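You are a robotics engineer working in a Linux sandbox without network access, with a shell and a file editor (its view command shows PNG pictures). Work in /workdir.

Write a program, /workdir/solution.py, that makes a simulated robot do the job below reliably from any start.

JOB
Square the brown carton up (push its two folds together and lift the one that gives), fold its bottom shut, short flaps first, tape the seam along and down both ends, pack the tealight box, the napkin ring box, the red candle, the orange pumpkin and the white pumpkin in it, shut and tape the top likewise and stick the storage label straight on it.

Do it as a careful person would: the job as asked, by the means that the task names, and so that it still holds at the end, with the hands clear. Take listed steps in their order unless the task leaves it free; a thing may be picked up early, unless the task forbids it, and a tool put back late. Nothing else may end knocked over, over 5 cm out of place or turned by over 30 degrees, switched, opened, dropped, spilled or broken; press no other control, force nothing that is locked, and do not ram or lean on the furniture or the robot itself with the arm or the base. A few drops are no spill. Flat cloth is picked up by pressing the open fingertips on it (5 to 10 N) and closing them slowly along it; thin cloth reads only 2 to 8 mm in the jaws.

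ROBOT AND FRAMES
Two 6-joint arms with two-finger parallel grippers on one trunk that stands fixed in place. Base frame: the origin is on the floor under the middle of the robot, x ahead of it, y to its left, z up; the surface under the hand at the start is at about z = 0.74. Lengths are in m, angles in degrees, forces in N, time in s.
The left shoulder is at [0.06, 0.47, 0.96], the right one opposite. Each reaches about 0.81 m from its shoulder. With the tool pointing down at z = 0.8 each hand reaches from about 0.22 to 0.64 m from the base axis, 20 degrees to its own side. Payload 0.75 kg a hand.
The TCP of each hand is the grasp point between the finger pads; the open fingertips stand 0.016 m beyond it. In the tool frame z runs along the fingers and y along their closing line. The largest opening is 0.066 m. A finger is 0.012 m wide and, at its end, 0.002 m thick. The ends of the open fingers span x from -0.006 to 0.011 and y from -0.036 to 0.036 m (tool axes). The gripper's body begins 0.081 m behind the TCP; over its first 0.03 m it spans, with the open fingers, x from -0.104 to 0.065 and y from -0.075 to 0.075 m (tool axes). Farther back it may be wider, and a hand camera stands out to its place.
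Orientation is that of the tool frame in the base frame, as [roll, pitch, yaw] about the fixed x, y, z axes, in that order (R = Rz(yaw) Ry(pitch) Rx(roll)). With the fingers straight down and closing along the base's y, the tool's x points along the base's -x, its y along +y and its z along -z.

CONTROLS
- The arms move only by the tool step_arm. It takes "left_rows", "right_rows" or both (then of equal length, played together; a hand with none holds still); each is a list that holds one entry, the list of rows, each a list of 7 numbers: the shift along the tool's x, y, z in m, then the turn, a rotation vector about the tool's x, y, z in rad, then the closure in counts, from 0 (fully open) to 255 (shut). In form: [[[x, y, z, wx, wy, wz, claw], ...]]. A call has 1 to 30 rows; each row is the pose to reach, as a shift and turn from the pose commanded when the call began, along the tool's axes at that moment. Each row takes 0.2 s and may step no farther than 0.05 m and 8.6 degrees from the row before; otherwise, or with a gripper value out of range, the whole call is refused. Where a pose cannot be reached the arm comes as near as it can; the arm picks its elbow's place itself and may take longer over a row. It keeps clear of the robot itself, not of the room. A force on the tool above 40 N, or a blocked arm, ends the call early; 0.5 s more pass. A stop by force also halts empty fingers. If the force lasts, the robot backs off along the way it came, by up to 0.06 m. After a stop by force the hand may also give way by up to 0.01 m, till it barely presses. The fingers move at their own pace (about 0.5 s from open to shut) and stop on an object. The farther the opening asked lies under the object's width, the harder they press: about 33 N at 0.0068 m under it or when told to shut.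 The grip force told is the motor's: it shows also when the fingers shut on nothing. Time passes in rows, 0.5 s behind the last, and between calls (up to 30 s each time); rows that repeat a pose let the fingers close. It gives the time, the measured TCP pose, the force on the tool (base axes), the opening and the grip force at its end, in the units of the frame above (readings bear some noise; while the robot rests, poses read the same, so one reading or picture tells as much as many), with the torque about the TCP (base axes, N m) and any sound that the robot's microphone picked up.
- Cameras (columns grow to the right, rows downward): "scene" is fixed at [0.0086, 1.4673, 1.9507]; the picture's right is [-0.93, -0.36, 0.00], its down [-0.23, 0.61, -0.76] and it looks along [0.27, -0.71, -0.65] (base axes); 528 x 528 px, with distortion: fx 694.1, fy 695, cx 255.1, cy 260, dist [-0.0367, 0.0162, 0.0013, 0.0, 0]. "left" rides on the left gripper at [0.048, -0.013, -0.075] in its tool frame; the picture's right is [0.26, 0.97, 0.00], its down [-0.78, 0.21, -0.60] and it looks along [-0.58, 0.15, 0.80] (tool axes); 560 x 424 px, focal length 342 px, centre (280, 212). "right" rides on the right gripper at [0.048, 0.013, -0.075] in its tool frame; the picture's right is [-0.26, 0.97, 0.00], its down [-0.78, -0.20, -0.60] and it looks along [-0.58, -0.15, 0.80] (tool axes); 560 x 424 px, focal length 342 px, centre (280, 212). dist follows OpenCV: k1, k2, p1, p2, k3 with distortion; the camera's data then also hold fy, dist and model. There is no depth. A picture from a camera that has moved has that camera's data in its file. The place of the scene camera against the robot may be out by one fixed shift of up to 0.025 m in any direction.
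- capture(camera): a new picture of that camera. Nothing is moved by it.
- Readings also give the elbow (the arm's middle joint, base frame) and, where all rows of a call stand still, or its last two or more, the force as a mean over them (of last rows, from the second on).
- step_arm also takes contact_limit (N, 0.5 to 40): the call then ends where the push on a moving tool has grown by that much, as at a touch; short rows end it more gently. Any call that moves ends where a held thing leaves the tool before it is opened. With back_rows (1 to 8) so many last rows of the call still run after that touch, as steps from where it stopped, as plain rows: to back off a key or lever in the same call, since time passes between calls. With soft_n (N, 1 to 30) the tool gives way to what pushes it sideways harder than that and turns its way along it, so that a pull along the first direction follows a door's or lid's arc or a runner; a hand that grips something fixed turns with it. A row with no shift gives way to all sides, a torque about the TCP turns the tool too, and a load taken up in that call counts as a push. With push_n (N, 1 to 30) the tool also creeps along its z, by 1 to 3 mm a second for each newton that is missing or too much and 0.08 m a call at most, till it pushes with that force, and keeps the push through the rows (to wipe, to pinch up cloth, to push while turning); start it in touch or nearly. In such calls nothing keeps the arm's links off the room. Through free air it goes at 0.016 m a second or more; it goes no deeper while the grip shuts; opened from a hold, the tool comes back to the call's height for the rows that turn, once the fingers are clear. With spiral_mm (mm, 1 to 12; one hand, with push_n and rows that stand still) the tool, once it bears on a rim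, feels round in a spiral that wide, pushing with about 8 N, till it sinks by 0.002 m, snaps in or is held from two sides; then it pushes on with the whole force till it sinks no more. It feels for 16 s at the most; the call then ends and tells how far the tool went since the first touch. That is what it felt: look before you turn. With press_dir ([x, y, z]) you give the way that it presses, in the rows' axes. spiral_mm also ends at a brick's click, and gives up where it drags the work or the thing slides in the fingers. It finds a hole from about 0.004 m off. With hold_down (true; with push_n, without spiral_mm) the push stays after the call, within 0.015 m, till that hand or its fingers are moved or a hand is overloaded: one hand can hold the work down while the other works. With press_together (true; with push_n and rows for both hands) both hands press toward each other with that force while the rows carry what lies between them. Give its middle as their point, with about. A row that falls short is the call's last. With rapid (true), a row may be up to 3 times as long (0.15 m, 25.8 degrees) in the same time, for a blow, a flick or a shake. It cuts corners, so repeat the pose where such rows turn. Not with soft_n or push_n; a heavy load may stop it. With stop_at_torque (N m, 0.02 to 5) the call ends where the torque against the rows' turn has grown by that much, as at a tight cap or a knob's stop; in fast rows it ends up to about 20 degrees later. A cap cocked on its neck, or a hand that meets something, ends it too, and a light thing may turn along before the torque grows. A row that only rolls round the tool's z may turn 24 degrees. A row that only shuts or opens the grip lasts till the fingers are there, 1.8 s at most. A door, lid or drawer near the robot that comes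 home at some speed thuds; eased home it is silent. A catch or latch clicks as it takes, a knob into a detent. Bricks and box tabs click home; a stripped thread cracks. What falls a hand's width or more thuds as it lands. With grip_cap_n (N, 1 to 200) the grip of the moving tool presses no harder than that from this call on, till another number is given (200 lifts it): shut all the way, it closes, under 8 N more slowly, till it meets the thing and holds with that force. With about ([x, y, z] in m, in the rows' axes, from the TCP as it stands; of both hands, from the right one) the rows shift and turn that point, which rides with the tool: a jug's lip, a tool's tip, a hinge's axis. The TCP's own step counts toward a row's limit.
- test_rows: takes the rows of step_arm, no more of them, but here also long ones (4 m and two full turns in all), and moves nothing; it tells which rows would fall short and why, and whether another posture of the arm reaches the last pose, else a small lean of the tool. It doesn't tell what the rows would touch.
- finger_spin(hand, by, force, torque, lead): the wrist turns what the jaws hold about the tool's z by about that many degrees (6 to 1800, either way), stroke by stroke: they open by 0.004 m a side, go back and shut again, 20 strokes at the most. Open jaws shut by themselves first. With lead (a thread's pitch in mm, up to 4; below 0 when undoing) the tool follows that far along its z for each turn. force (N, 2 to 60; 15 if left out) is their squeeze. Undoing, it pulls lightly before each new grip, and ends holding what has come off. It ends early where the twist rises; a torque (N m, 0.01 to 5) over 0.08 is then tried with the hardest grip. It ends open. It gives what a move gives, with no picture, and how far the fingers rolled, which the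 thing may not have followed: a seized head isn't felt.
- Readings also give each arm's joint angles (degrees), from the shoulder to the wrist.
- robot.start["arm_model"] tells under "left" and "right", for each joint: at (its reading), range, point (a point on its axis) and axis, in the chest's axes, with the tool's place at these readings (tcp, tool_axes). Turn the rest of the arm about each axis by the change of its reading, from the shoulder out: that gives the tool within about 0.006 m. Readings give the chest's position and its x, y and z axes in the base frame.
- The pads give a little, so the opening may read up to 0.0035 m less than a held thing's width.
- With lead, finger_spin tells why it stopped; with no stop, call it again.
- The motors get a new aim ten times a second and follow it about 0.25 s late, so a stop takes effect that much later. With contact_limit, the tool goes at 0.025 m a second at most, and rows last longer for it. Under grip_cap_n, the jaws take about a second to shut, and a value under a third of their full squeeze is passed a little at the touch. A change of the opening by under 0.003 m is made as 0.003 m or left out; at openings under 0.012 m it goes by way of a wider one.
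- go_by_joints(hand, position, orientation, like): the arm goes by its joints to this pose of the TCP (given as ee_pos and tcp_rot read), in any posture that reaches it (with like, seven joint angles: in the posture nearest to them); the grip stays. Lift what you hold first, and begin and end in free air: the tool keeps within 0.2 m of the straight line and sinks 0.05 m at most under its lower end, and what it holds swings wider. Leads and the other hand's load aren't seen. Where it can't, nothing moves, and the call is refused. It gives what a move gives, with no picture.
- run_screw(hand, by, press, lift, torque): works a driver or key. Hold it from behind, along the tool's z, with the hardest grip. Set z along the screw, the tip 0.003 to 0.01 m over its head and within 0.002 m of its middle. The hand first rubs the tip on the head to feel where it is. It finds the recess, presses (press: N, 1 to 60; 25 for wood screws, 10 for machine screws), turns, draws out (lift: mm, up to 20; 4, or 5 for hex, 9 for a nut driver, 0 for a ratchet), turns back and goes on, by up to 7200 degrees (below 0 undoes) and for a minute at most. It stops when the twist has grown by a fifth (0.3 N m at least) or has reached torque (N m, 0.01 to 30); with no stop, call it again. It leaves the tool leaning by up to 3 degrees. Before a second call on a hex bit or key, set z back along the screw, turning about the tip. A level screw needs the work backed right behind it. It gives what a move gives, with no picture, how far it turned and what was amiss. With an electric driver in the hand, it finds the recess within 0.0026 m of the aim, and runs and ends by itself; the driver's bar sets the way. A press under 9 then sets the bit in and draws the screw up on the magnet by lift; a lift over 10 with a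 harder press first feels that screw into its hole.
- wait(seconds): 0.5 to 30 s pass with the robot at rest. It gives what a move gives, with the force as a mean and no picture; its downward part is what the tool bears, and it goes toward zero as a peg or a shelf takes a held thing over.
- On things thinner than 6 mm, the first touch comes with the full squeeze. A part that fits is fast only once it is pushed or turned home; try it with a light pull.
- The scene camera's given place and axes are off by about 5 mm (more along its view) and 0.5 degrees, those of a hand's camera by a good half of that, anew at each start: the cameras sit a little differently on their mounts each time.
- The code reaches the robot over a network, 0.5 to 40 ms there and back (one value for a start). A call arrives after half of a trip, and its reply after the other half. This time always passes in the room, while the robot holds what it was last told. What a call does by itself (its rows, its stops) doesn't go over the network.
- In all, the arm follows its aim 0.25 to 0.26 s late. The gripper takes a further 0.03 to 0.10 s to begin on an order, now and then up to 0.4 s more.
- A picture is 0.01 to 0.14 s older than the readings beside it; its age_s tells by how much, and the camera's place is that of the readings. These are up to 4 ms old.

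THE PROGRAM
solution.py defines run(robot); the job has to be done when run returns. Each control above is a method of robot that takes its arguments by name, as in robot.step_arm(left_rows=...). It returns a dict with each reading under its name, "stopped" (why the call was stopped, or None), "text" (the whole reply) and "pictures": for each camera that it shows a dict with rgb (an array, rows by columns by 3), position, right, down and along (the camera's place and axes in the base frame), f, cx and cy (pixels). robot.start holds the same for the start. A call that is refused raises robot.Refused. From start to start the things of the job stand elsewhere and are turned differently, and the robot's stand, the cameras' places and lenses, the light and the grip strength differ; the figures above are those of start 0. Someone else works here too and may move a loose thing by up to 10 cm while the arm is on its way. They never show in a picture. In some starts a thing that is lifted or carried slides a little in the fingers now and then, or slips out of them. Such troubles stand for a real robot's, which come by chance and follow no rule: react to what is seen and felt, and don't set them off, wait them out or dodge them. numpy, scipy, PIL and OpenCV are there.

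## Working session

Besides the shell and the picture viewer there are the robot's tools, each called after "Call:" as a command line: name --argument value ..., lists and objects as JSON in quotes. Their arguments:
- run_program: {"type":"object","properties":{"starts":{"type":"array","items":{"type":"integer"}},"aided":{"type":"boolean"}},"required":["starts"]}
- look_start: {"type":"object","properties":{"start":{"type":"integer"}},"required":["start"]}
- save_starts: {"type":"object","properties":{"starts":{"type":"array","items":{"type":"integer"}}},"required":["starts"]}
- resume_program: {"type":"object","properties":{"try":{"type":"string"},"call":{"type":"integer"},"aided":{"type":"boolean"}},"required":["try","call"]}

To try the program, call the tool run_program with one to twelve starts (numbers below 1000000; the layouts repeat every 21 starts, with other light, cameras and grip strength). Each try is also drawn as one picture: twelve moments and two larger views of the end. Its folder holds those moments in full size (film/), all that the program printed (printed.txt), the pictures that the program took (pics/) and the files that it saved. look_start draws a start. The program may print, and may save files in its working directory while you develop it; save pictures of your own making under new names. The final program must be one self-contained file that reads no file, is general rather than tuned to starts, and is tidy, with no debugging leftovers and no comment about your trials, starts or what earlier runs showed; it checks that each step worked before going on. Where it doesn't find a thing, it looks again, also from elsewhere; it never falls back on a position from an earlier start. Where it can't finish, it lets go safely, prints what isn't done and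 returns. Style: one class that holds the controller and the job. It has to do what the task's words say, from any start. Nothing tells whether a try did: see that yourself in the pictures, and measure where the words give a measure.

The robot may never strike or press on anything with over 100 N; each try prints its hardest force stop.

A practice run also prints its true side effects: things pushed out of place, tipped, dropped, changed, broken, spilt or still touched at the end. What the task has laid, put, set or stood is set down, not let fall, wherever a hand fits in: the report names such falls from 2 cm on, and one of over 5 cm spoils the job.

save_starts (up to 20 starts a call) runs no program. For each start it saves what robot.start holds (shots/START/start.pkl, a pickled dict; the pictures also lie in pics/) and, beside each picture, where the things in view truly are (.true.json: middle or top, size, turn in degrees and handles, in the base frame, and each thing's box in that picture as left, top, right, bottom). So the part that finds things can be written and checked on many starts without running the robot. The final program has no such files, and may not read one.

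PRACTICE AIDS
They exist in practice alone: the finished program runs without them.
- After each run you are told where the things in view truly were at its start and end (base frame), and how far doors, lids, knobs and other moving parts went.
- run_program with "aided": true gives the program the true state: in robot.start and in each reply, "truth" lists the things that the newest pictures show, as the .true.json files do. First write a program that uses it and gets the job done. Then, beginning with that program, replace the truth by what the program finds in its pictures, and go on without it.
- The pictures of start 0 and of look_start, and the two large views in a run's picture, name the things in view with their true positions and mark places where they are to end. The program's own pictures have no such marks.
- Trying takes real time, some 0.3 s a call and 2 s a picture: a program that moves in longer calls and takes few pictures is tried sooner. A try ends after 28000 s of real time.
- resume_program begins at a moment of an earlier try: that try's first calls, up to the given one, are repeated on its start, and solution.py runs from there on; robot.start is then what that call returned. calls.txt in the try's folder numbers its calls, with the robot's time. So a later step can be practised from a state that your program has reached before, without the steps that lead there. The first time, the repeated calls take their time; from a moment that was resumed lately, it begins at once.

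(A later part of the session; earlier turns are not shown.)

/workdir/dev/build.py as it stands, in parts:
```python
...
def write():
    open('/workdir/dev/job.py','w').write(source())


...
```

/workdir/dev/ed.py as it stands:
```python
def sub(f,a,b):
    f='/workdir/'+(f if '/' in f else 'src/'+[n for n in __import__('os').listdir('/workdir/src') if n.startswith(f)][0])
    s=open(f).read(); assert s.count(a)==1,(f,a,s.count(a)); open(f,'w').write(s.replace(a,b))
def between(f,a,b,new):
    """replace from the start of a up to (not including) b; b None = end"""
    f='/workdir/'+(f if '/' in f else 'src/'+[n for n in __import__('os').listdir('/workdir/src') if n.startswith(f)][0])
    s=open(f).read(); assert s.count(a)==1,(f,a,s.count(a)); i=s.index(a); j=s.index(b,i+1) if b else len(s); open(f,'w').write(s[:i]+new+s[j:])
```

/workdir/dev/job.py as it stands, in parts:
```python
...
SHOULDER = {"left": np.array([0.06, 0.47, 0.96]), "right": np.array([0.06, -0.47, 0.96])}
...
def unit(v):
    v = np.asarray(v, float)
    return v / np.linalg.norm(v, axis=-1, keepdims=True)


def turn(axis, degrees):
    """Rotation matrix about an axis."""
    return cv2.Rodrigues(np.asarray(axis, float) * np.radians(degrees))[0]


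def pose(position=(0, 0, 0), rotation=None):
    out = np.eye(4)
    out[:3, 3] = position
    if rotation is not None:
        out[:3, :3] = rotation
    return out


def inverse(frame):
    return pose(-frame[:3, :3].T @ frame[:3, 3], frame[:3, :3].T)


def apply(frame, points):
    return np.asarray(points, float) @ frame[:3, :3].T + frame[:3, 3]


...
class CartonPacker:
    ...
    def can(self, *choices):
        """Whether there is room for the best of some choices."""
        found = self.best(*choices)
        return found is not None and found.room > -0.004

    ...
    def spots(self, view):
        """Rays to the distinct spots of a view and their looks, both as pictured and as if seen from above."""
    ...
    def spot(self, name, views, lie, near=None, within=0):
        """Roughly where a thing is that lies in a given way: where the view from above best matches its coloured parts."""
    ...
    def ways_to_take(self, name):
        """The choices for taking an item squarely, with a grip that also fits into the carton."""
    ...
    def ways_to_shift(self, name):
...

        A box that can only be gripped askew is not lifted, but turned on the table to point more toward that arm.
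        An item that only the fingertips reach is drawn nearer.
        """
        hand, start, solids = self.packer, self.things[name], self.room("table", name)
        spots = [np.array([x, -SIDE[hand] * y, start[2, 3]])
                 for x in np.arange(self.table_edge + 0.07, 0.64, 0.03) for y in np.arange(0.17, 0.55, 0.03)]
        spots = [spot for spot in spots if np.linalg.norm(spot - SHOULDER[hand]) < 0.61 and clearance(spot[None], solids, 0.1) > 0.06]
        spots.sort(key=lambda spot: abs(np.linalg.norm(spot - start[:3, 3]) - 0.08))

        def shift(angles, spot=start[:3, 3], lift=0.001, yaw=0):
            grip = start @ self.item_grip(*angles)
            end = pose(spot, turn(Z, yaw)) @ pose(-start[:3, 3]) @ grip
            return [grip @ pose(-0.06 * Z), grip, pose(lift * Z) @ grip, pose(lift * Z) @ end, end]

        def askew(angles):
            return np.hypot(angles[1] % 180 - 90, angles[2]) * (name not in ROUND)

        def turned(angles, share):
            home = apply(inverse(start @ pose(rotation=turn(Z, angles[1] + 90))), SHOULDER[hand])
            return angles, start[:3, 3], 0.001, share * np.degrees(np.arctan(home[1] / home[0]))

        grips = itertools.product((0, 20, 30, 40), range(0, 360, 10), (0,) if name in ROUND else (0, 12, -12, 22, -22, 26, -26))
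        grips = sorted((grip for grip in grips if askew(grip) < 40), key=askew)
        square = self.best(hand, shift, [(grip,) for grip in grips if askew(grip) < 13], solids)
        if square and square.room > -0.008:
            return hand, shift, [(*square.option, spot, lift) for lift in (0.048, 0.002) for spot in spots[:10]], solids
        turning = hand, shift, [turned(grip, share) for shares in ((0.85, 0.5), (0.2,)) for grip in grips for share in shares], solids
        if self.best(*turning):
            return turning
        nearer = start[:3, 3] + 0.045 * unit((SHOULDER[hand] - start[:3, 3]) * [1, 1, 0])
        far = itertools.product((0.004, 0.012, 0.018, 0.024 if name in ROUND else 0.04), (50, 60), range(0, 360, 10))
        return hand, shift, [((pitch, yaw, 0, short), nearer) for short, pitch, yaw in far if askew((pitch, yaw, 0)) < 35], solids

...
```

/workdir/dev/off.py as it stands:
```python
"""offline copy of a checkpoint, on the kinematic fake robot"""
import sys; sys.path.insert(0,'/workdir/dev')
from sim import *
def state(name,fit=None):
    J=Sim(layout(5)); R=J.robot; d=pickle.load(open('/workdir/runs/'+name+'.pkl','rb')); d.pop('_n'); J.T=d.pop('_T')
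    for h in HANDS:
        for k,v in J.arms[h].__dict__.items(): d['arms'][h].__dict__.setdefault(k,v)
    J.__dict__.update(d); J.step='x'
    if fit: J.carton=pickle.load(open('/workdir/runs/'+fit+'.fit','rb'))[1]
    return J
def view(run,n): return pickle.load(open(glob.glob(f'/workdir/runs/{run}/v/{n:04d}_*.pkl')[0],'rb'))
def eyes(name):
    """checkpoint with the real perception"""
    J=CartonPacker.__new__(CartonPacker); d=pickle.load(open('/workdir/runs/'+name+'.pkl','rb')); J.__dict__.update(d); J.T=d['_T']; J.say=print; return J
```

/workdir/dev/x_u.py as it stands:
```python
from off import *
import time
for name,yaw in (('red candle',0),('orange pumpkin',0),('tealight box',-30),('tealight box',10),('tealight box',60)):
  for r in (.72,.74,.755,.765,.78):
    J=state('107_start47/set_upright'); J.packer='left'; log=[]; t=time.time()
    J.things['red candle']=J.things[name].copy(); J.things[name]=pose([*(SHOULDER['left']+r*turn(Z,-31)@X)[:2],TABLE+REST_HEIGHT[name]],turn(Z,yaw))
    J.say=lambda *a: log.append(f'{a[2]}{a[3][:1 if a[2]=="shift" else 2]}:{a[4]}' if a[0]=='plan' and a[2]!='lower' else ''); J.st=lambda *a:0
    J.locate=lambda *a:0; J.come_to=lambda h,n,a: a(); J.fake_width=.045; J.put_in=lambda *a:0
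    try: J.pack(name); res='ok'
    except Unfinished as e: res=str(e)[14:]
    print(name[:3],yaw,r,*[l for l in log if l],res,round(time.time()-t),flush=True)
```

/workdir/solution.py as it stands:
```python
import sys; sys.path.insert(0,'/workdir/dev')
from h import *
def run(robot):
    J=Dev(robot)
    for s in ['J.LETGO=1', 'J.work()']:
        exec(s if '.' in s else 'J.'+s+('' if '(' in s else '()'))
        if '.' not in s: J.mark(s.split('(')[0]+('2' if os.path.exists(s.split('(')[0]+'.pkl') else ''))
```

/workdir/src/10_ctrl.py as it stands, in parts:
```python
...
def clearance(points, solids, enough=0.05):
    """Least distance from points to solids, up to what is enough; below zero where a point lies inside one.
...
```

```bash
cd /workdir; cat src/15_plan.py; cat src/35_things.py
```

```text
    # ---------------------------------------------------------------- planning moves

    def room(self, *without):
        """Solids of the furniture, the loose things and the carton (filled, unless a hand is in it), but for those named."""
        solids = [] if "table" in without else [block(np.eye(4), [0, -1, 0], [1.2, 1, TABLE])]
        solids += [block(np.eye(4), [-0.3, -0.6, 0], [0.17 + self.berth, 0.6, 0.835 + self.berth]), *self.fixtures]
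        for name, frame in self.things.items():
            if name not in without:
                solids += thing_solids(name, frame)
        if "carton" in without or not self.carton:
            return solids
        if not (self.lies() or self.inside(self.goal("left")) or self.inside(self.goal("right"))):
            solids.append((self.carton.frame, np.array([*HALF, CREASE[1]]) - 0.005))
        return solids + carton_solids(self.carton) + self.contents()

    def contents(self):
        """Solids of the items in the carton."""
        return [solid for name, frame in self.packed.items() for solid in thing_solids(name, self.carton.frame @ frame)]

    def margin(self, hand, q, solids, width=0.066):
        """How far an arm, its hand and what it holds keep from solids in a posture."""
        arm = self.arms[hand]
        joints, tool = arm_chain(hand, q + arm.offsets)[0], self.tool_at(hand, q)
        points = [apply(tool, HAND_POINTS), apply(tool, finger_points(width))]
        if arm.holds:
            points.append(surface(thing_solids(arm.holds, tool @ arm.grip)))
        upper_arm = pose((joints[1] + joints[2]) / 2, aim(joints[2] - joints[1], X + Y)), np.array([0.05, 0.15])
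        return min(clearance(np.vstack(points), [*solids, upper_arm]), clearance(np.linspace(joints[2], joints[3], 12), solids, 0.095) - 0.045)

    def route(self, hand, target):
        """Postures by way of which an arm gets to a target posture clear of everything, and without holding the gun flat.

        Ways are grown at random from both ends till two of them can be joined.
        """
        armed = self.arms[hand].holds == GUN
        ends = np.array([self.arms[hand].goal, target])
        behind = block(pose([0.69, 0.1, TABLE], turn(Y, 38)), [0, -0.45, 0.12], [0.2, 0.45, 0.45])
        groups = [self.room(), self.arm_solids(OTHER[hand]), [behind]]
        margins = np.array([[self.margin(hand, q, solids) for q in ends] for solids in groups])
        steepest = max(0.4, *[abs(self.tool_at(hand, q)[2, 2]) for q in ends]) + 0.03 if armed else 1

        def is_clear(q):
            gain = 0.04 * 0.99 ** tried * np.linalg.norm((ends - q) * SWEEP, axis=1)
            return abs(self.tool_at(hand, q)[2, 2]) <= steepest and all(
                self.margin(hand, q, solids) > min(0.03, *(near + gain)) - 0.004 for solids, near in zip(groups, margins))

        def is_open(start, end):
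            return all(map(is_clear, self.dice.permutation(stages([start, end], 0.4))))

        def step_from(q):
            if self.dice.uniform() < 0.3:
                up, back = self.dice.uniform(0, 0.16), self.dice.uniform(0, 0.07) * self.dice.integers(2)
                return nearest_posture(hand, pose(up * Z) @ arm_chain(hand, q)[2] @ pose(-back * Z), q)[0]
            high = ends[self.dice.integers(2, size=6), range(6)]
            high[:3] = high[0] * self.dice.uniform(0.3, 1), *np.radians([-25, 115 if armed else 80])
            if armed:
                high[3:5] = np.copysign((1.5, 0.38), high[3:5])
            return q + min(1, self.dice.uniform(0, min(1.5, 0.2 + tried / 20))) * (self.dice.normal(high, min(0.4, tried / 300)) - q)

        ways = [[ends[0]]], [[ends[1]]]
        for tried in range(1200):
            own, others = ways[tried % 2], ways[1 - tried % 2]
            way = own[int(len(own) * self.dice.uniform() ** 2)]
            if tried:
                way = [*way, step_from(way[-1])]
                if not (in_range(way[-1], 0.01) and way[-1][2] > 0.25 and is_open(*way[-2:])):
                    continue
                own.append(way)
            for other in sorted(others, key=lambda other: np.linalg.norm((other[-1] - way[-1]) * SWEEP))[:3]:
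                if is_open(way[-1], other[-1]):
                    route = other + way[::-1] if tried % 2 else way + other[::-1]
                    if tried > 100: self.say("route", hand, tried, len(route), margins.ravel())
                    return self.straighten(hand, route, is_open)[1:]
        raise Unfinished(f"the {hand} arm finds no free way")

    def straighten(self, hand, route, is_open):
        """Cut a route's corners; what the hand holds is to go a short way, low and over the table."""
        arm = self.arms[hand]

        def effort(way):
            places = np.array([apply(self.tool_at(hand, q), arm.point / 2) for q in (way[0], *stages(way, 1))])
            risks = 1 + 4 * (places[1:, 2] - TABLE) + 40 * np.maximum(self.table_edge + 0.12 - places[1:, 0], 0)
            return np.linalg.norm(np.diff(places, axis=0), axis=1) @ risks + 0.03 * np.abs(np.diff(way, axis=0)).sum()

        for _ in range(6 if arm.holds else 1):
            for k in range(len(route) - 2, 0, -1):
                if is_open(route[k - 1], route[k + 1]):
                    del route[k]
                    continue
                for _ in range(25 if arm.holds else 0):
                    toward = route[k - 1] + self.dice.uniform(size=6) * (route[k + 1] - route[k - 1]) - route[k]
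                    way = [route[k - 1], self.dice.normal(route[k] + self.dice.uniform(size=6) ** 3 * toward, 0.08), route[k + 1]]
                    if in_range(way[1], 0.01) and effort(way) < effort(route[k - 1:k + 2]) and is_open(*way[:2]) and is_open(*way[1:]):
                        route[k] = way[1]
        return route

    def travel(self, hand, q):
        """Bring an arm to a posture, setting out anew if its wrist sticks on the way."""
        for last in (False, False, True):
            try:
                self.swing(**{hand: self.route(hand, q)})
                break
            except Unfinished as trouble:
                if last or "out of reach" not in str(trouble):
                    raise
        if not self.arms[hand].pinned:
            self.jump(hand, q)

    def follow(self, hand, q, path):
        """Postures along a path of poses, beginning with q at the first; None if the arm cannot follow."""
        try:
            return self.track({hand: q}, {hand: path}, 0.15, 50, 0.03)[hand]
        except Unfinished:
            return None

    def best(self, hand, path_of, options, solids, width=0.066, enough=0.015, onward=False):
        """The option whose path a hand can follow with most room, the earlier ones being preferred.

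        Gives the option, the posture to begin in and the room; None if there is no path to follow.
        With onward, the hand is to go straight to the path from where it is.
        """
        best, top = None, -np.inf
        for rank, option in enumerate(options):
            liking = -0.005 * rank / len(options)
            if top > enough + liking - 1e-4:
                break
            path = path_of(*option)
            if not all(self.postures(hand, tool) for tool in path):
                continue
            for q in (self.follow(hand, self.arms[hand].goal, path[:1]) or [])[-1:] if onward else self.postures(hand, path[0]):
                chain = self.follow(hand, q, path)
                if chain:
                    room = min(self.margin(hand, step, solids, width) for step in chain)
                    straight = max(0, 0.3 - min(abs(step[4]) for step in chain))
                    merit = min(room, enough) + liking - straight / 40 - 1e-6 * np.abs(q - self.arms[hand].goal).sum()
                    if merit > top:
                        best, top = SimpleNamespace(option=option, path=path, posture=q, room=room), merit
        return best

    def can(self, *choices):
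        """Whether there is room for the best of some choices."""
        found = self.best(*choices)
        return found is not None and found.room > -0.004

    def plan(self, hand, path_of, options=((),), solids=(), width=0.066, onward=False):
        """Like best, where the job cannot go on without a path."""
        found = self.best(hand, path_of, options, solids, width, onward=onward)
        if found is None or found.room < -0.012:
            raise Unfinished(f"the {hand} hand has no {'room' if found else 'reach'} for its {path_of.__name__}")
        self.say("plan", hand, path_of.__name__, [o for o in found.option if np.ndim(o) < 2], round(found.room * 1e3), *(np.degrees([self.arms[hand].goal, found.posture]).round().astype(int) if getattr(self, "verbose", 0) else ()))
        return found

    def begin(self, hand, path_of, options=((),), solids=(), width=0.066):
        """Plan a path and bring the hand to its beginning."""
        found = self.plan(hand, path_of, options, solids, width)
        self.travel(hand, found.posture)
        return found

    def rest(self, *hands):
        for hand in hands:
            self.travel(hand, np.radians(GUN_REST if self.arms[hand].holds == GUN else REST))

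    def facing(self, hand, target, bearing, slope, distance):
        """A free posture in which a hand's camera faces a target, from about a bearing beside the way to its shoulder; or None."""
        arm = self.arms[hand]
        home = unit((SHOULDER[hand] - target) * [1, 1, 0])
        solids = self.room() + self.arm_solids(OTHER[hand])
        choices = []
        for aside, lower, farther, roll in itertools.product((0, -20, 20, -40, 40), (0, -12, 12, 24), (0, 0.06, 0.12), range(0, 360, 45)):
            way = turn(Z, bearing + aside) @ turn(np.cross(home, Z), slope - lower) @ home
            tool = pose(target + (distance + farther) * way, aim(-way, home) @ turn(Z, roll)) @ inverse(arm.mount)
            choices += [(np.abs(q - arm.goal).sum() + abs(aside) / 8 + abs(lower) / 6 + 30 * farther + 20 * (lower > 12 or farther > 0.1), q)
                        for q in self.postures(hand, tool, 0.1)]
        return next((q for _, q in sorted(choices, key=lambda choice: choice[0]) if self.margin(hand, q, solids) > 0.035), None)

    def aim_camera(self, hand, target, *where):
        posture = self.facing(hand, target, *where)
        if posture is None:
            raise Unfinished(f"the {hand} camera cannot be brought to face {np.round(target, 2)}")
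        self.travel(hand, posture)

    def view_of(self, hand, target, *where):
        """A picture of a target, past fingers that are open unless they hold something."""
        self.aim_camera(hand, target, *where)
        if self.arms[hand].claw != OPEN and not self.arms[hand].holds:
            self.claw(**{hand: OPEN})
        self.pause(0.5)
        return self.look(hand)

    # ---------------------------------------------------------------- taking things

    def resting(self, name, frame):
        """Where a thing comes to rest under a frame: on the table, or on the carton's floor."""
        frame = pose([*frame[:2, 3], TABLE + REST_HEIGHT[name]], aim(Z, np.copysign(1, frame[2, 2]) * frame[:3, 1]))
        return pose(FLOOR * self.inside(frame) * Z) @ frame

    def recognise(self, name, views, near=None, within=0.13):
        """Note where a thing lies, if the views show it clearly."""
        fits = []
        for lie in GUN_LIES if name == GUN and self.gun_out else [pose(REST_HEIGHT[name] * Z)]:
            frame, match = self.spot(name, views, lie, near, within)
            frame = pose(FLOOR * self.inside(frame) * Z) @ frame
            if lie[2, 2] < 1:
                frame = self.fit_thing(name, views, frame, (0.011, 0.011, 0.001, 0.06, 0.06, 0.12), lie)[0]
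            frame, quality = self.fit_thing(name, views, frame, lie=lie)
            self.report_thing(name, frame, match, quality)
            doubtful = self.inside(frame) or (self.gun_out and self.troubles < 3)
            if match > LEAST_MATCH.get(name, 0.4) and quality > (0.35 if doubtful else 0.25):
                fits.append((match ** 2 * quality, frame))
            if match > 1.45 and quality > 0.6:
                break
        if fits:
            self.things[name] = max(fits, key=lambda fit: fit[0])[1]
        return bool(fits)

    def locate(self, hand, name):
        """Look for a thing where it was last seen, then from other sides, then all over the table."""
        views, (within, far) = [], (0.4, 0.42) if name == GUN and self.gun_out else (0.13, 0.3)
        for where in ((0, 62, far), (35, 55, max(far, 0.38)), (-35, 55, max(far, 0.38))) if name in self.things else ():
            last = self.things[name]
            target = apply(last, 0.085 * X * (name == GUN))
            if self.facing(hand, target, *where) is None:
                views.append(self.view_of(OTHER[hand], target, *where))
                self.rest(OTHER[hand])
            else:
                views.append(self.view_of(hand, target, *where))
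            if self.recognise(name, views, last, within) and (len(views) > 1 or gap(self.things[name], last)[0] < 0.04):
                return
        for side in (hand, OTHER[hand]):
            self.rest(OTHER[side])
            views += [self.view_of(side, np.array([x, -SIDE[side] * y, TABLE]), 0, 62, 0.4) for x, y in SEARCH_SPOTS]
            self.rest(side)
            if self.recognise(name, views):
                return
        raise Unfinished(f"the {name} is not to be seen")

    def come_to(self, hand, name, approach):
        """Find a thing and approach it, again if it has moved meanwhile; gives the plan that approach() made."""
        quality = 0
        for _ in range(4):
            if quality < GOOD_FIT:
                self.locate(hand, name)
            plan = approach()
            self.settle(hand)
            view, last = self.look(hand), self.things[name]
            frame, quality = self.fit_thing(name, [view], last)
            ray = (frame - view.frame)[:3, 3]
            frame[:3, 3] += ray * (last - frame)[2, 3] / ray[2]
            self.report_thing(name, frame, 0, quality)
            if quality > 0.18 and gap(frame, last)[0] < 0.008:
                return plan
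            self.things[name] = frame
        raise Unfinished(f"the {name} does not stay where it is seen")

    def grasp(self, hand, name, force):
        """Shut a hand on a thing."""
        arm, widths = self.arms[hand], HELD_WIDTH.get(name, ITEM_WIDTH)
        self.claw(6, force, **{hand: SHUT})
        self.say("grasp", name, arm.width, self.reply[f"{hand}_finger_force"])
        if not widths[0] < arm.width < widths[1]:
            self.claw(**{hand: OPEN})
            raise Unfinished(f"the fingers miss the {name}")
        arm.holds, arm.grip = name, inverse(self.tool(hand)) @ self.things.pop(name)

    def release(self, hand, width=0.066):
        """Open a hand, and note where what it held now lies."""
        arm = self.arms[hand]
        self.things[arm.holds] = self.resting(arm.holds, self.tool(hand) @ arm.grip)
        arm.holds, arm.load, arm.point = None, None, TIP * Z
        self.claw(3, 200, **{hand: closure(width)})

    def set_down(self, hand):
        """Lay what a hand holds on a free part of the table."""
        arm = self.arms[hand]

        def lower(x, y, yaw):
            place = pose([x, -SIDE[hand] * y, TABLE + 0.023], turn(Z, yaw) @ turn(Y, 55 * (arm.holds == LABEL)))
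            return [pose(height * Z) @ place @ inverse(arm.grip) for height in (0.1, 0.03 * (arm.holds == LABEL))]

        spots = itertools.product((0.45, 0.37, 0.53), (0.35, 0.45, 0.25, 0.15), range(0, 360, 45))
        path = self.begin(hand, lower, list(spots), self.room("table")).path
        self.move(0.06, **{hand: path[1]})
        self.release(hand)
        self.move(**{hand: path[0]})
```

```bash
cd /workdir; cat src/50_tape.py
```

```text
    # ---------------------------------------------------------------- taping

    @staticmethod
    def gun_lift(place, grip, last, swivel, first):
        """Tool poses that take the gun off the table, rolled on edge first so that its weight cannot twist it in the pads."""
        edge = pose([ROLLER[0], -0.04, -0.029])
        rolled = [place @ edge @ pose(rotation=turn(Z, yaw) @ turn(X, roll)) @ inverse(edge) @ grip
                  for yaw, roll in np.linspace((0, first), (swivel, last), 4)]
        return [*rolled, pose(0.16 * Z) @ rolled[-1]]

    def at_roller(self, y, z, lean=0, pitch=0):
        """Pose of the right hand from which the gun hangs with its roller at a place in the plane of the seam."""
        rotation = turn(Y, pitch) @ turn(X, -lean) @ np.column_stack([-Z, -Y, -X])
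        return self.carton.frame @ at_tip([0, y, z], rotation, ROLLER) @ inverse(self.arms["right"].grip)

    def hang_gun(self, grip):
        """Note how the gun sits in the right hand."""
        arm = self.arms["right"]
        arm.grip, arm.load, arm.point = grip, (GUN_MASS, apply(grip, GUN_MIDDLE)), apply(grip, ROLLER)

    def fetch_gun(self):
        """Take the gun by its handle, with the fingers slid right up to the roll, where its weight twists it least."""
        arm = self.arms["right"]

        def lift(*turns):
            return self.gun_lift(place, GUN_GRIP, *turns)[1:]

        def take(last, swivel, first):
            grip = self.things[GUN] @ pose(rotation=turn(X, first)) @ GUN_GRIP
            short, beyond = (pose(far * self.things[GUN][:3, 0]) @ grip for far in (-0.011, 0.007))
            return [short @ pose(-0.07 * Z), short, beyond, *self.gun_lift(self.things[GUN], GUN_GRIP, last, swivel, first)[1:]]

        arm.claw, arm.point = OPEN, TIP * Z
        plan = self.come_to("right", GUN, lambda: self.begin("right", take, GUN_TURNS, self.room(GUN)))
        self.move(0.06, exact=True, right=plan.path[1])
        self.claw(3, 200, right=closure(0.027))
        self.move(0.03, right=plan.path[2])
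        place = self.things[GUN]
        if self.gun_place is None:
            self.gun_place = place
        self.grasp("right", GUN, 200)
        self.gun_out = True
        self.weak_grip |= self.reply["right_finger_force"] < WEAK_GRIP
        self.hang_gun(inverse(GUN_GRIP))
        turns = [turns for turns in GUN_TURNS if turns[2] == plan.option[2]]
        self.move(0.06, 30, right=self.plan("right", lift, turns, self.room("table"), arm.width, onward=True).path)
        self.report_gun()

    def return_gun(self):
        """Lay the gun where it was first taken from."""
        arm = self.arms["right"]

        def lay(*turns):
            down = self.gun_lift(pose(0.001 * Z) @ self.gun_place, inverse(arm.grip), *turns)[::-1]
            back = pose(-0.008 * self.gun_place[:3, 0]) @ down[-1]
            return [*down, back, back @ pose(-0.07 * Z)]

        path = self.begin("right", lay, GUN_TURNS, self.room("table"), arm.width).path
        self.move(0.08, exact=True, right=blend(*path[:2], 0.9))
        self.report_gun()
        self.move(0.04, 30, right=path[1:-2])
        self.release("right", 0.03)
        self.move(0.05, right=path[-2])
        arm.claw = OPEN
        self.move(right=path[-1])
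        self.tidy_gun()

    def tidy_gun(self):
        """See to it that the gun lies in its place, right side up."""
        cramped = []
        for tried in range(9):
            self.locate("right", GUN)
            gun = self.things[GUN]
            far, turned = gap(gun @ pose(GUN_MIDDLE), self.gun_place @ pose(GUN_MIDDLE))
            self.say("gun back", far, turned, self.things[GUN][2, :3].round(1))
            if far < 0.02 + 0.002 * tried and turned < 12 + 1.5 * tried:
                self.gun_out = False
                return
            self.arms["right"].claw, self.arms["right"].point = OPEN, TIP * Z
            overturned = gun[2, 2] < -0.7
            if not (self.flip_gun() if overturned else self.steer_gun()):
                cramped.append(apply(gun, GUN_HUB))
                if not (overturned and self.steer_gun(cramped)):
                    self.drag_gun(cramped)
        raise Unfinished("the tape gun is not back in its place")

    def gun_slides(self, yaws, shunned=()):
        """The free ways along the table that bring the stray gun toward its place and off some spots, each as a list of motions."""
        gun, solids = self.things[GUN], self.room(GUN, "table")
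        body, hub = surface(thing_solids(GUN, gun)), pose(apply(gun, GUN_HUB))
        near = min(clearance(body, solids), 0.012) - 0.002

        def left_over(motion):
            handle, roll = apply(motion @ gun, [0 * X, GUN_HUB])
            return (np.linalg.norm([handle, roll] - apply(self.gun_place, [0 * X, GUN_HUB]), axis=1) @ [0.7, 1]
                    - (1.5 if shunned else 0.3) * clearance(handle[None], solids, 0.12) + 10 * max(0, self.table_edge + 0.07 - roll[0])
                    + 4 * sum(max(0, 0.1 - np.linalg.norm(roll - spot)) for spot in shunned))

        def way(shift, yaw, shares):
            return [pose(share * shift) @ hub @ pose(rotation=turn(Z, share * yaw)) @ inverse(hub) for share in shares]

        shifts = [(apply(self.gun_place, GUN_HUB) - hub[:3, 3]) * [1, 1, 0],
                  *[far * turn(Z, bearing) @ X for far in (0.04, 0.1, 0.18) for bearing in range(0, 360, 20)]]
        choices = sorted(itertools.product(shifts, yaws), key=lambda choice: left_over(*way(*choice, [1])))
        ways = (way(*choice, np.linspace(0, 1, 11)) for choice in choices)
        return list(itertools.islice((way for way in ways if all(clearance(apply(step, body), solids) > near for step in way)), 30))

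    def pinch_gun(self, path_of, options):
        """Pinch the stray gun's handle from above, if there is room for that and for one of some paths on; gives the plan."""
        def grip_of(jaws, pitch):
            across = unit(np.cross(self.things[GUN][:3, 0], Z))
            spot = np.maximum(apply(self.things[GUN], 0.01 * X), [-1, -1, TABLE + 0.025])
            return at_tip(spot, turn(across, pitch) @ aim(-Z, jaws * across), PINCH)

        def pinch(stance, *option):
            path = path_of(grip_of(*stance), *option)
            return [path[0] @ pose(-0.07 * Z), *path, path[-1] @ pose(-0.07 * Z)]

        stances = [stance for stance in itertools.product((1, -1), (0, 25, -25, 45, -45))
                   if clearance(apply(grip_of(*stance), HAND_POINTS), thing_solids(GUN, self.things[GUN])) > 0.012]
        choices = "right", pinch, [(stance, *option) for option in options for stance in stances], self.room(GUN), 0.05
        found = self.best(*choices)
        if found is None or found.room < 0.007:
            return None
        found = self.come_to("right", GUN, lambda: self.begin(*choices))
        self.claw(right=closure(0.05))
        self.move(0.05, exact=True, right=found.path[1])
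        self.claw(6, 18, right=SHUT)
        if not 0.017 < self.arms["right"].width < 0.036:
            raise Unfinished("the fingers miss the tape gun's handle")
        return found

    def steer_gun(self, shunned=()):
        """Slide the stray gun toward its place by its handle, and tip it over there if it stands on edge; tell whether there was room."""
        def steer(grip, way):
            gun = way[-1] @ self.things[GUN]
            foot = pose([*apply(gun, np.subtract(GUN_HUB, 0.024 * Z))[:2], TABLE])
            tilts = [foot @ pose(rotation=turn(np.cross(gun[:3, 2], Z), tilt)) @ inverse(foot) @ way[-1] for tilt in (22, 44)]
            return [motion @ grip for motion in way + tilts * int(abs(gun[2, 2]) < 0.5)]

        plan = self.pinch_gun(steer, [(way,) for way in self.gun_slides(range(-200, 201, 5), shunned)])
        if plan:
            self.move(0.07, 35, right=[*plan.path[2:-1], plan.path[-2]])
            self.things[GUN] = self.resting(GUN, plan.path[-2] @ inverse(plan.path[1]) @ self.things[GUN])
            self.claw(3, 200, right=closure(0.05))
            self.move(right=plan.path[-1])
        return bool(plan)

    def drag_gun(self, shunned):
        """Press on the stray gun's roll with the hand that reaches it, and drag it toward its place."""
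        gun, solids, ways = self.things[GUN], self.room(GUN, "table"), self.gun_slides([0], shunned)
        hub, flat = apply(gun, GUN_HUB), abs(gun[2, 2]) > 0.7
        hub[2] = hub[2] + 0.024 if flat else apply(gun, ROLL)[:, 2].max()

        def drag(hand, motion, lean, jaws):
            across = unit(np.cross(SHOULDER[hand] - hub, Z))
            start = at_tip(hub, turn(across, -lean) @ aim(-Z, turn(Z, jaws) @ across))
            return [pose(0.05 * Z) @ start, start, motion @ start, pose(0.05 * Z) @ motion @ start]

        stances = [*itertools.product((10, 30, 50), (0, 180)), *itertools.product([0], (45, -45, 90, -90, 135, -135))]
        options = {hand: [(hand, way[-1], *stance) for way in ways for stance in stances] for hand in HANDS}
        solids.append(block(gun, [-0.047, -0.01, -0.014], [0.04, 0.01, 0.014]))
        hand = "right" if self.can("right", drag, options["right"], solids) else "left"
        self.rest(OTHER[hand])
        self.arms[hand].claw, self.arms[hand].point = closure(0.05 if flat else 0.02), TIP * Z
        path = self.begin(hand, drag, options[hand], solids).path
        self.move(0.04, **{hand: path[1]})
        pull = 4 * unit((path[2] - path[1])[:3, 3] + 0.01 * Z) - 8 * Z
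        for stage, push in ((1, -8 * Z), (1, pull), (2, pull), (2, pull), (2, 0 * Z), (3, 0 * Z)):
            self.move(0.05, pushes={hand: push}, **{hand: [path[stage]] * 2})
        self.things[GUN] = path[2] @ inverse(path[1]) @ gun
        self.rest("left")

    def flip_gun(self):
        """Lift the overturned gun so that it dangles, turn it round, set its head down and draw it flat; tell whether there was room."""
        def lay(place, jaws, length):
            return [place @ at_tip([0.29 - (length + 0.05) * np.sin(angle), 0, max(length * np.cos(angle) - 0.029, 0.002)],
                                   turn(Y, 25 * angle - 45) @ aim(-Z, jaws * Y), PINCH) for angle in np.linspace(0, 1.5, 8)]

        def flip(grip, place, sense):
            ahead = unit(self.things[GUN][:3, 0] * [1, 1, 0])
            up = [pose(0.25 * (1 - np.cos(angle)) * ahead + 0.275 * np.sin(angle) * Z) @ grip for angle in (0, 0.45, 0.9, 1.4)]
            down = lay(place, np.sign(grip[:3, 1] @ np.cross(ahead, Z)), 0.285)
            swing = rotvec(down[0][:3, :3] @ grip[:3, :3].T)
            swing -= (sense * swing[2] < 0) * 2 * np.pi * unit(swing)
            over = [at_tip(apply(up[-1], PINCH) * (1 - share) + apply(down[0], PINCH) * share + 0.02 * Z,
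                           turn(swing, np.degrees(share)) @ grip[:3, :3], PINCH) for share in np.linspace(0, 1, 6)]
            return [*up, *over, down[0], *lay(place, np.sign(down[0][:3, 1] @ place[:3, 1]), 0.25)]

        places = [pose(-aside * Y) @ self.gun_place @ pose(rotation=turn(Z, yaw)) for aside in (0, 0.12) for yaw in (0, -35, -70, 35)]
        plan = self.pinch_gun(flip, [(place, sense) for place in places for sense in (1, -1) if clearance(
            surface(thing_solids(GUN, place @ pose(0.06 * X))), self.room(GUN, "table")) > 0.025])
        if plan:
            path, place = plan.path, plan.option[1]
            self.move(0.08, pushes={"right": 9.81 * GUN_MASS * Z}, right=path[2:5])
            self.move(0.08, 35, right=path[5:12])
            self.feel(-Z, 0.06, "right")
            length = apply(self.tool("right"), PINCH)[2] - TABLE + 0.003
            self.move(0.07, pushes={"right": 0 * Z}, right=lay(place, np.sign(path[-1][:3, 1] @ place[:3, 1]), length))
            self.things[GUN] = place
            self.claw(3, 200, right=closure(0.05))
            self.move(right=path[-1])
        return bool(plan)

    def measure_gun(self):
        """Show the gun to the left camera, to learn just how it hangs in the right hand; tell whether it hangs well."""
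        self.rest("right")
        tool, grip = self.tool("right"), self.arms["right"].grip
        views = [self.view_of("left", apply(tool @ grip, 0.1 * X), bearing, 15, 0.33) for bearing in (-25, 15)]
        fits = []
        for twist in (0, 12, -12, 24, 36, 48, 60):
            fits.append(self.fit_thing(GUN, views, tool @ pose(rotation=turn(Y, -twist)) @ grip, (0.006, 0.002, 0.005, 0.03, 0.07, 0.02)))
            frame, quality = max(fits, key=lambda fit: fit[1])
            if quality > GOOD_FIT:
                break
        self.report_gun(frame, quality, views)
        if quality > 0.15:
            self.hang_gun(inverse(self.tool("right")) @ frame)
        return quality > 0.25 and np.less(gap(frame @ GUN_GRIP, tool), (0.015, 10)).all()

    def ready_gun(self):
        """Have the gun hang well in the right hand, putting it down and taking it anew if it does not."""
        for _ in range(3):
            if not self.arms["right"].holds:
                self.fetch_gun()
            if self.measure_gun():
                return
            self.return_gun()
        raise Unfinished("the tape gun does not hang as it should")

    def see_seam(self):
        """Look at the carton with the left camera; its long flaps spring up till they are taped."""
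        self.see_carton(("left", "left"), skew=0.5, flaps=(5, 1, 5, 1) if self.bare[3:-3].any() and not self.taped else 0)

    def tape_seam(self):
        """Lay the tape up one end, along the seam and down the other end, while the left hand holds the flaps shut.

        At the ends the gun lies as flat as there is room for, since a press across it would pry it from the pads.
        """
        self.arrange("taping")
        self.ready_gun()
        self.see_seam()
        box = self.carton.frame
        over, beside = TOP + ROLLER_RADIUS + 0.01, END + ROLLER_RADIUS
        lowest = [0.016] if self.weak_grip and self.packed and not self.passes else [0.018, 0.006]

        def up(flattest):
            leans = -np.minimum(np.interp(box[2, 3] + END_SPOTS - TABLE, [0.06, 0.095], [58, 76]), flattest)
            return [self.at_roller(-beside - 0.04, 0.06, leans[0]), self.at_roller(-beside - 0.012, END_SPOTS[0], leans[0]),
                    *[self.at_roller(-beside, z, lean) for z, lean in zip(END_SPOTS, leans)],
                    self.at_roller(-beside - 0.012, over, leans[-1]), self.at_roller(-beside, over)]

        def roll(low, rise, pitch):
            return [*first, self.at_roller(0, over - 0.01), self.at_roller(SEAM[1], over), self.at_roller(beside + 0.015, over, 25),
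                    self.at_roller(beside + 0.012, TOP, low + rise, pitch),
                    self.at_roller(beside, 0.043, low + 0.8 * rise, pitch), *[self.at_roller(beside, z, low, pitch) for z in lowest]]

        def bear(x, y, bearing, lean):
            return [box @ at_tip([x, y, TOP + z], turn(Z, bearing) @ turn(Y, lean) @ aim(-Z, -Y)) for z in (0.072 if x == 0 else 0.03, 0.005)]

        def straddle(bearing, lean):
            return [*bear(0, 0.06, 90, lean), bear(0.06, 0.05, bearing, 55)[0]]

        def hold(path):
            self.move(exact=True, left=path[0])
            self.move(0.03, left=path[1])
            self.press(left=-10 * Z)
            self.st("hold")
            if abs(self.tip("left")[2] - box[2, 3] - TOP - 0.004) > 0.008:
                raise Unfinished("the flaps do not close under the left hand")

        solids = self.room("carton", "table")
        leans = [(low, rise, pitch) for low, rise, pitch in itertools.product((90, 85, 80, 75, 70, 65, 60, 52, 44), (15, 0), (0, 15))
                 if low + rise <= (90 if self.weak_grip else 80)]
        first = self.plan("right", up, [(76,), (65,), (55,), (45,), (35,), (0,)], solids, 0.022).path
        path = self.begin("right", roll, leans, solids, 0.022).path
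        self.arms["left"].claw, self.arms["left"].point = OPEN, TIP * Z
        astride = self.begin("left", straddle, list(itertools.product((30, 45, 60), (40, 30, 50)))).path
        self.check_carton("left")
        hold(astride)
        if self.bare[:4].any():
            self.move(0.06, exact=True, right=path[1])
            taken = self.stamp(path[2], box[:3, 1], 4.5)
            for tool in path[3 + taken:6]:
                self.stamp(tool, box[:3, 1], 5)
        self.move(0.05, 30, right=path[6:8])
        self.lay_tape(SEAM[0], -0.01)
        swept = sum([self.arm_solids("right", q) for q in self.follow("right", self.arms["right"].goal, path[8:])[::3]], [])
        self.move(0.06, pushes={"left": 0 * Z}, left=self.shifted("left", 0.025 * Z))
        self.arms["left"].claw = closure(0.03)
        hold(self.plan("left", bear, list(itertools.product([0.06], (0.05, 0.08), (45, 30, 15, 60), (50, 60))), swept, 0.03, onward=True).path)
        self.lay_tape(-0.01, SEAM[1])
        self.move(0.05, pushes={"right": 0 * Z}, right=[path[9]] * 2)
        if self.bare[-4:].any():
            self.move(0.05, 30, right=path[10:12])
            for tool, hardest in zip(path[12:], (3.5, 3.5, 2.5)):
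                self.stamp(tool, -box[:3, 1], hardest)
            clear = [self.shifted("right", far * box[:3, 1]) for far in (0, 0.004, 0.008, 0.012)]
            self.move(0.04, right=[tool for tool in clear if self.postures("right", tool, 0.01)])
        self.move(0.06, pushes={"left": 0 * Z}, left=self.shifted("left", 0.05 * Z))
        self.arms["left"].claw, self.carton.upper[:], self.taped = OPEN, 90, True
        self.st("off", "")
        self.draw_in_gun()
        self.report_gun()

    def tape_shade(self, view, spot, facing):
        """How much yellower than the card beside it a spot of the seam shows in a view; not a number where it does not show."""
        box, shades = self.carton.frame, []
        for across in ((-0.015, -0.008, 0.008, 0.015), (-0.05, -0.038, 0.038, 0.05)):
            points = apply(box, [spot + x * X + far * np.cross(X, facing) for x in across for far in (-0.003, 0, 0.003)])
            pixels = project(view, points)[0].T[::-1]
            shown = ndimage.map_coordinates(view.clear, pixels, order=0) & (unit(view.frame[:3, 3] - points) @ box[:3, :3] @ facing > 0.3)
            green, blue = (ndimage.map_coordinates(view.rgb[..., k] + 6.0, pixels[:, shown], order=1) for k in (1, 2))
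            shades.append(np.median(np.log(green / blue)) if shown.sum() > 3 else np.nan)
        return shades[0] - shades[1]

    def bare_spots(self):
        """Look along the seam and at both ends; tell for each spot of the tape's way whether it is bare."""
        views = self.see_carton(skew=0.5, flaps=(3, 0, 3, 0))
        for bearings in ((0, 55), (30, 30)):
            for hand, bearing in zip(HANDS, bearings):
                views.append(self.view_of(hand, apply(self.carton.frame, [0, -SIDE[hand] * END, 0.04]), bearing, 42, 0.27))
            shades = np.array([[self.tape_shade(view, *spot) for spot in TAPE_SPOTS] for view in views])
            for row in shades: self.say("tape", " ".join("  ." if np.isnan(x) else "%3d" % (100 * x) for x in row))
            faces = np.split(np.nan_to_num(shades).max(0), (3, -3))
            covered = np.concatenate([face > max(0.15, 0.4 * face.max()) for face in faces])
            if covered.all():
                break
        return ~covered

    def check_tape(self):
        """See that the flaps stay shut and that the tape runs along the seam and down both ends."""
        self.bare, self.taped, self.passes = self.bare_spots(), False, self.passes + 1
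        self.weak_grip |= self.bare[-1]
        if self.carton.upper.min() < 76 or self.bare[1:-1].any() or (self.bare.any() and self.passes < 3):
            raise Unfinished("the tape does not cover the seam and both ends")
        self.bare[:], self.passes = True, 0

    def draw_in_gun(self):
        """Tuck the gun in with wrist and elbow, where there is room for that, so that the sagging shoulder can raise it."""
        arm = self.arms["right"]
        if not self.stalls("right", arm.goal):
            return
        self.rest("left")
        bearing, reach, _, *wrist = np.degrees(arm.goal)

        def tucked(bearing, reach, bend):
            return np.radians([bearing, reach, bend, 85, -102, np.clip(reach + bend - 258, -168, -120)])

        def easiest(free, reach):
            choices = []
            for bend in range(20, 90, 3):
                q = tucked(free, reach, bend)
                if choices and self.margin("right", q, self.room(), arm.width) < 0.022:
                    break
                strain = max(weight_torques("right", q, arm.load)[1], MOST_LIFT - 0.3 + 0.1 * (bend == 20))
                choices.append((strain + (abs(free - bearing) + 3 * bend) / 1000, free, bend))
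            return min(choices)

        free = min(easiest(free, reach + 2) for free in np.linspace(bearing - 30, -10, 9))[1]
        self.swing(right=[np.radians([bearing, reach, 20, *wrist]), tucked(bearing - 30, reach, 20), tucked(free, reach, 20)])
        reach = np.degrees(arm.read[1])
        bend = easiest(free, reach)[2]
        self.say("tuck", bearing, reach, free, bend, easiest(free, reach)[0])
        self.swing(right=[*[tucked(free, reach - rise, bend + rise) for rise in range(8)], tucked(free, 15, bend + 45)])

    def stamp(self, tool, inward, hardest):
        """Press the tape onto a spot of an end wall, harder and harder till the jaws give or it is heard to take; tell whether it is."""
        arm = self.arms["right"]
        self.heard, width = "", arm.width
        self.move(0.04, 30, right=pose(-self.roller_miss(0.03)[2] * Z) @ tool)
        for force in np.arange(2.0, hardest + 0.1, 0.5):
            if "rip" in self.heard or arm.width > width + 0.001:
                break
            self.press(right=force * inward)
            self.report_gun(tag=force)
        self.press(right=0 * inward)
        return "rip" in self.heard

    def roller_miss(self, most):
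        """How far the roller is from where it is meant to be, in the carton's axes."""
        miss = (self.tip("right") - apply(self.goal("right"), self.arms["right"].point)) @ self.carton.frame[:3, :3]
        if np.linalg.norm(miss) > most:
            raise Unfinished("the roller runs off its way")
        return miss

    def set_roller(self, y):
        """Set the roller lightly on the seam; the touch teaches just how low it hangs in the hand."""
        arm = self.arms["right"]
        if arm.push.any():
            self.move(0.05, pushes={"right": 0 * Z}, right=[self.shifted("right", 0.008 * Z)] * 2)
        self.move(0.05, exact=True, right=self.at_roller(y, TOP + ROLLER_RADIUS + 0.01))
        self.move(0.02, pushes={"right": -3.7 * Z}, right=[self.at_roller(y, TOP + ROLLER_RADIUS)] * 3)
        self.report_gun(tag="set")
        tool = self.tool("right")
        self.hang_gun(inverse(tool) @ pose(-(0.001 + self.roller_miss(0.02)[2]) * Z) @ tool @ arm.grip)

    def lay_tape(self, start, end):
        """Roll the tape on along a stretch of the seam, and again harder unless it was heard coming off the roll all the way."""
        for harder in (1, 1.25):
            self.heard = ""
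            if harder > 1 or not self.arms["right"].push.any():
                self.set_roller(start)
            if self.roll_along(start, end, harder * TOP_PRESS) < 0.045:
                return
        raise Unfinished("no tape comes off the roll")

    def roll_along(self, start, end, press):
        """Roll along the seam, pulling as hard as the roller drags; gives the longest bare stretch without a sound of tape."""
        rips, pull = [start], 0.5
        for y in [*np.arange(start, end, 0.006), *[end] * 3]:
            self.move(0.04, pushes={"right": self.carton.frame[:3, :3] @ [0, pull, -press]},
                      right=[self.at_roller(y, TOP + ROLLER_RADIUS)] * 2)
            if abs(y) > 0.1: self.report_gun(tag=round(pull, 1))
            ahead = self.roller_miss(0.025)[1]
            pull = np.clip(pull - 100 * ahead, 0, 2)
            if "rip" in self.heard:
                rips.append(y + ahead)
            self.heard = ""
            if y + ahead > end - 0.0015 or rips[-1] > SEAM[1] - 0.015:
                break
        self.say("rips", (np.sort(rips) * 1e3).round())
        covered = [spot[1] for (spot, _), bare in zip(TAPE_SPOTS, self.bare) if not bare]
        return np.diff(np.sort(np.clip([*rips, *covered, end], start, end))).max()
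```

```bash
cd /workdir/dev; cat > /tmp/e.py <<'EOF'
from ed import *
sub('60','''        spots.sort(key=lambda spot: abs(np.linalg.norm(spot - start[:3, 3]) - 0.08))
''','''        spots.sort(key=lambda spot: abs(np.linalg.norm(spot - start[:3, 3]) - 0.08))
        home = (SHOULDER[hand] - start[:3, 3]) * [1, 1, 0]
        nearer = max((start[:3, 3] + 0.045 * turn(Z, bearing) @ unit(home) for bearing in (0, 25, -25, 50, -50)),
                     key=lambda spot: clearance(spot[None], solids))
''')
sub('60','''            home = apply(inverse(start @ pose(rotation=turn(Z, angles[1] + 90))), SHOULDER[hand])
            return angles, start[:3, 3], 0.001, share * np.degrees(np.arctan(home[1] / home[0]))
''','''            along, across, _ = home @ start[:3, :3] @ turn(Z, angles[1] + 90)
            return angles, nearer if np.linalg.norm(home) > 0.67 else start[:3, 3], 0.001, share * np.degrees(np.arctan(across / along))
''')
sub('60','''        nearer = start[:3, 3] + 0.045 * unit((SHOULDER[hand] - start[:3, 3]) * [1, 1, 0])
        far =''','''        far =''')
sub('60','''            for _ in range(3):
                if self.can(*self.ways_to_take(name)):''','''            for _ in range(5):
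                if self.can(*self.ways_to_take(name)):''')
import build; build.write()
EOF
python3 /tmp/e.py 2>&1 | tail -3 || true; cp /tmp/e.py ./_e.py; python3 _e.py 2>&1 | tail -3; rm _e.py; timeout 560 python3 x_u.py
```

```text
  File "/tmp/e.py", line 1, in <module>
    from ed import *
ModuleNotFoundError: No module named 'ed'
red 0 0.72 shift[(50, 40, 0, 0.004)]:23 take[30, 40]:44 ok 4
red 0 0.74 shift[(60, 40, 0, 0.018)]:26 take[40, 40]:49 ok 4
red 0 0.755 shift[(60, 70, 0, 0.024)]:18 take[40, 60]:50 ok 4
red 0 0.765 has no reach for its shift 2
red 0 0.78 has no reach for its shift 2
ora 0 0.72 shift[(50, 40, 0, 0.004)]:23 take[30, 40]:44 ok 4
ora 0 0.74 shift[(60, 40, 0, 0.018)]:26 take[40, 40]:49 ok 4
ora 0 0.755 shift[(60, 70, 0, 0.024)]:18 take[40, 60]:50 ok 4
ora 0 0.765 has no reach for its shift 2
ora 0 0.78 has no reach for its shift 2
tea -30 0.72 shift[(40, 70, -22)]:33 take[30, 90]:44 ok 1
tea -30 0.74 shift[(60, 70, 0, 0.018)]:23 shift[(40, 90, 0)]:15 take[0, 90]:50 ok 3
tea -30 0.755 shift[(50, 70, 0, 0.04)]:26 shift[(40, 90, 0)]:15 take[0, 90]:50 ok 2
tea -30 0.765 shift[(50, 100, 0, 0.04)]:28 shift[(40, 110, 22)]:37 take[30, 90]:43 ok 2
tea -30 0.78 has no reach for its shift 1
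tea 10 0.72 shift[(40, 80, 22)]:36 take[30, 90]:45 ok 1
tea 10 0.74 shift[(50, 60, 0, 0.018)]:26 shift[(40, 90, 12)]:18 take[0, 90]:41 ok 2
tea 10 0.755 shift[(50, 60, 0, 0.04)]:21 shift[(40, 80, 12)]:27 take[30, 90]:35 ok 2
tea 10 0.765 shift[(50, 60, 0, 0.04)]:28 shift[(40, 80, 22)]:36 take[30, 90]:44 ok 2
tea 10 0.78 has no reach for its shift 1
tea 60 0.72 has no reach for its shift 1
tea 60 0.74 has no reach for its shift 1
tea 60 0.755 has no reach for its shift 1
tea 60 0.765 has no reach for its shift 1
tea 60 0.78 has no reach for its shift 1
```

```bash
cd /workdir/dev; cat x_t.py; cat off.py; ls ../runs/106_start41 ; cat ../runs/106_start41/printed.txt; ls ../runs/107_start41/*.pkl; df -h /workdir | tail -1
```

```text
from off import *
import time
rng=np.random.default_rng(int(sys.argv[1]))
P=np.vstack([p for _,p in SHAPES[GUN]]+[PLATE])
for s in sys.argv[2:]:
  for st in ('fold_long_flaps','fold_long_flaps2'):
    if not os.path.exists(f'/workdir/runs/101_start{s}/{st}.pkl'): continue
    for k in range(3):
        J=state(f'101_start{s}/{st}'); J.gun_place=J.things[GUN]; J.gun_out=True; t=time.time(); J.rest(*HANDS)
        while True:
            lie=rng.choice([0,1,1,2,3,4]); c=np.array([rng.uniform(.33,.6),rng.uniform(-.65,.05),TABLE]); f=pose(c,turn(Z,rng.uniform(0,360)))@pose([-.128,0,0])@GUN_LIES[lie]
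            if clearance(surface(thing_solids(GUN,f)),J.room(GUN,'table'))>0 and c[0]>J.table_edge+.03 and np.linalg.norm((c-J.carton.frame[:3,3])[:2])>.12: break
        J.things[GUN]=f; log=[]
        J.recognise=lambda *a: True; J.look=lambda h: None; J.locate=lambda h,n: CartonPacker.locate(J,h,n)
        J.come_to=lambda h,n,a: a(); J.fake_width=.022
        J.say=lambda *a: log.append('%.2f/%d'%a[1:3] if a[0]=='gun back' else f'{a[2]}{len(a[3])}:{a[4]}' if a[0]=='plan' else '')
        try: J.tidy_gun(); r='ok'
        except Unfinished as e: r=str(e)
        print(s,st[-1],lie,c[:2].round(2),'yaw %d'%np.degrees(np.arctan2(f[1,0],f[0,0])),*[l for l in log if l][:17],r,round(time.time()-t),flush=True)
"""offline copy of a checkpoint, on the kinematic fake robot"""
import sys; sys.path.insert(0,'/workdir/dev')
from sim import *
def state(name,fit=None):
    J=Sim(layout(5)); R=J.robot; d=pickle.load(open('/workdir/runs/'+name+'.pkl','rb')); d.pop('_n'); J.T=d.pop('_T')
    for h in HANDS:
        for k,v in J.arms[h].__dict__.items(): d['arms'][h].__dict__.setdefault(k,v)
    J.__dict__.update(d); J.step='x'
    if fit: J.carton=pickle.load(open('/workdir/runs/'+fit+'.fit','rb'))[1]
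    return J
def view(run,n): return pickle.load(open(glob.glob(f'/workdir/runs/{run}/v/{n:04d}_*.pkl')[0],'rb'))
def eyes(name):
    """checkpoint with the real perception"""
    J=CartonPacker.__new__(CartonPacker); d=pickle.load(open('/workdir/runs/'+name+'.pkl','rb')); J.__dict__.update(d); J.T=d['_T']; J.say=print; return J
calls.txt
film
film.png
pics
printed.txt
solution.py
Trouble: the tape does not cover the seam and both ends.
Trouble: no tape comes off the roll.
Trouble: a move fell short: stopped in row 26 (right hand): the held thing left the tool; the commanded pose is now the measured one.
Trouble: the tape gun is not back in its place.
Trouble: the tape gun is not back in its place.
Trouble: the tape gun is not back in its place.
Trouble: the tape gun is not back in its place.
Trouble: the tape gun is not back in its place.
Not done: tape the top and put the gun back; lay the label on; press the label on; bring the hands clear.
../runs/107_start41/clear_way.pkl
../runs/107_start41/fold_long_flaps.pkl
../runs/107_start41/fold_long_flaps2.pkl
../runs/107_start41/fold_short_flaps.pkl
../runs/107_start41/fold_short_flaps2.pkl
../runs/107_start41/lay_down.pkl
../runs/107_start41/lay_label.pkl
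../runs/107_start41/pack_napkin.pkl
../runs/107_start41/pack_orange.pkl
../runs/107_start41/pack_red.pkl
../runs/107_start41/pack_tealight.pkl
../runs/107_start41/pack_white.pkl
../runs/107_start41/rest.pkl
../runs/107_start41/seal.pkl
../runs/107_start41/seal2.pkl
../runs/107_start41/set_upright.pkl
../runs/107_start41/smooth_label.pkl
../runs/107_start41/square_up.pkl
../runs/107_start41/stand_up.pkl
../runs/107_start41/take_stock.pkl
../runs/107_start41/trouble1.pkl
../runs/107_start41/trouble2.pkl
../runs/107_start41/trouble3.pkl
/dev/vda        252G   14G   68G  17% /
```

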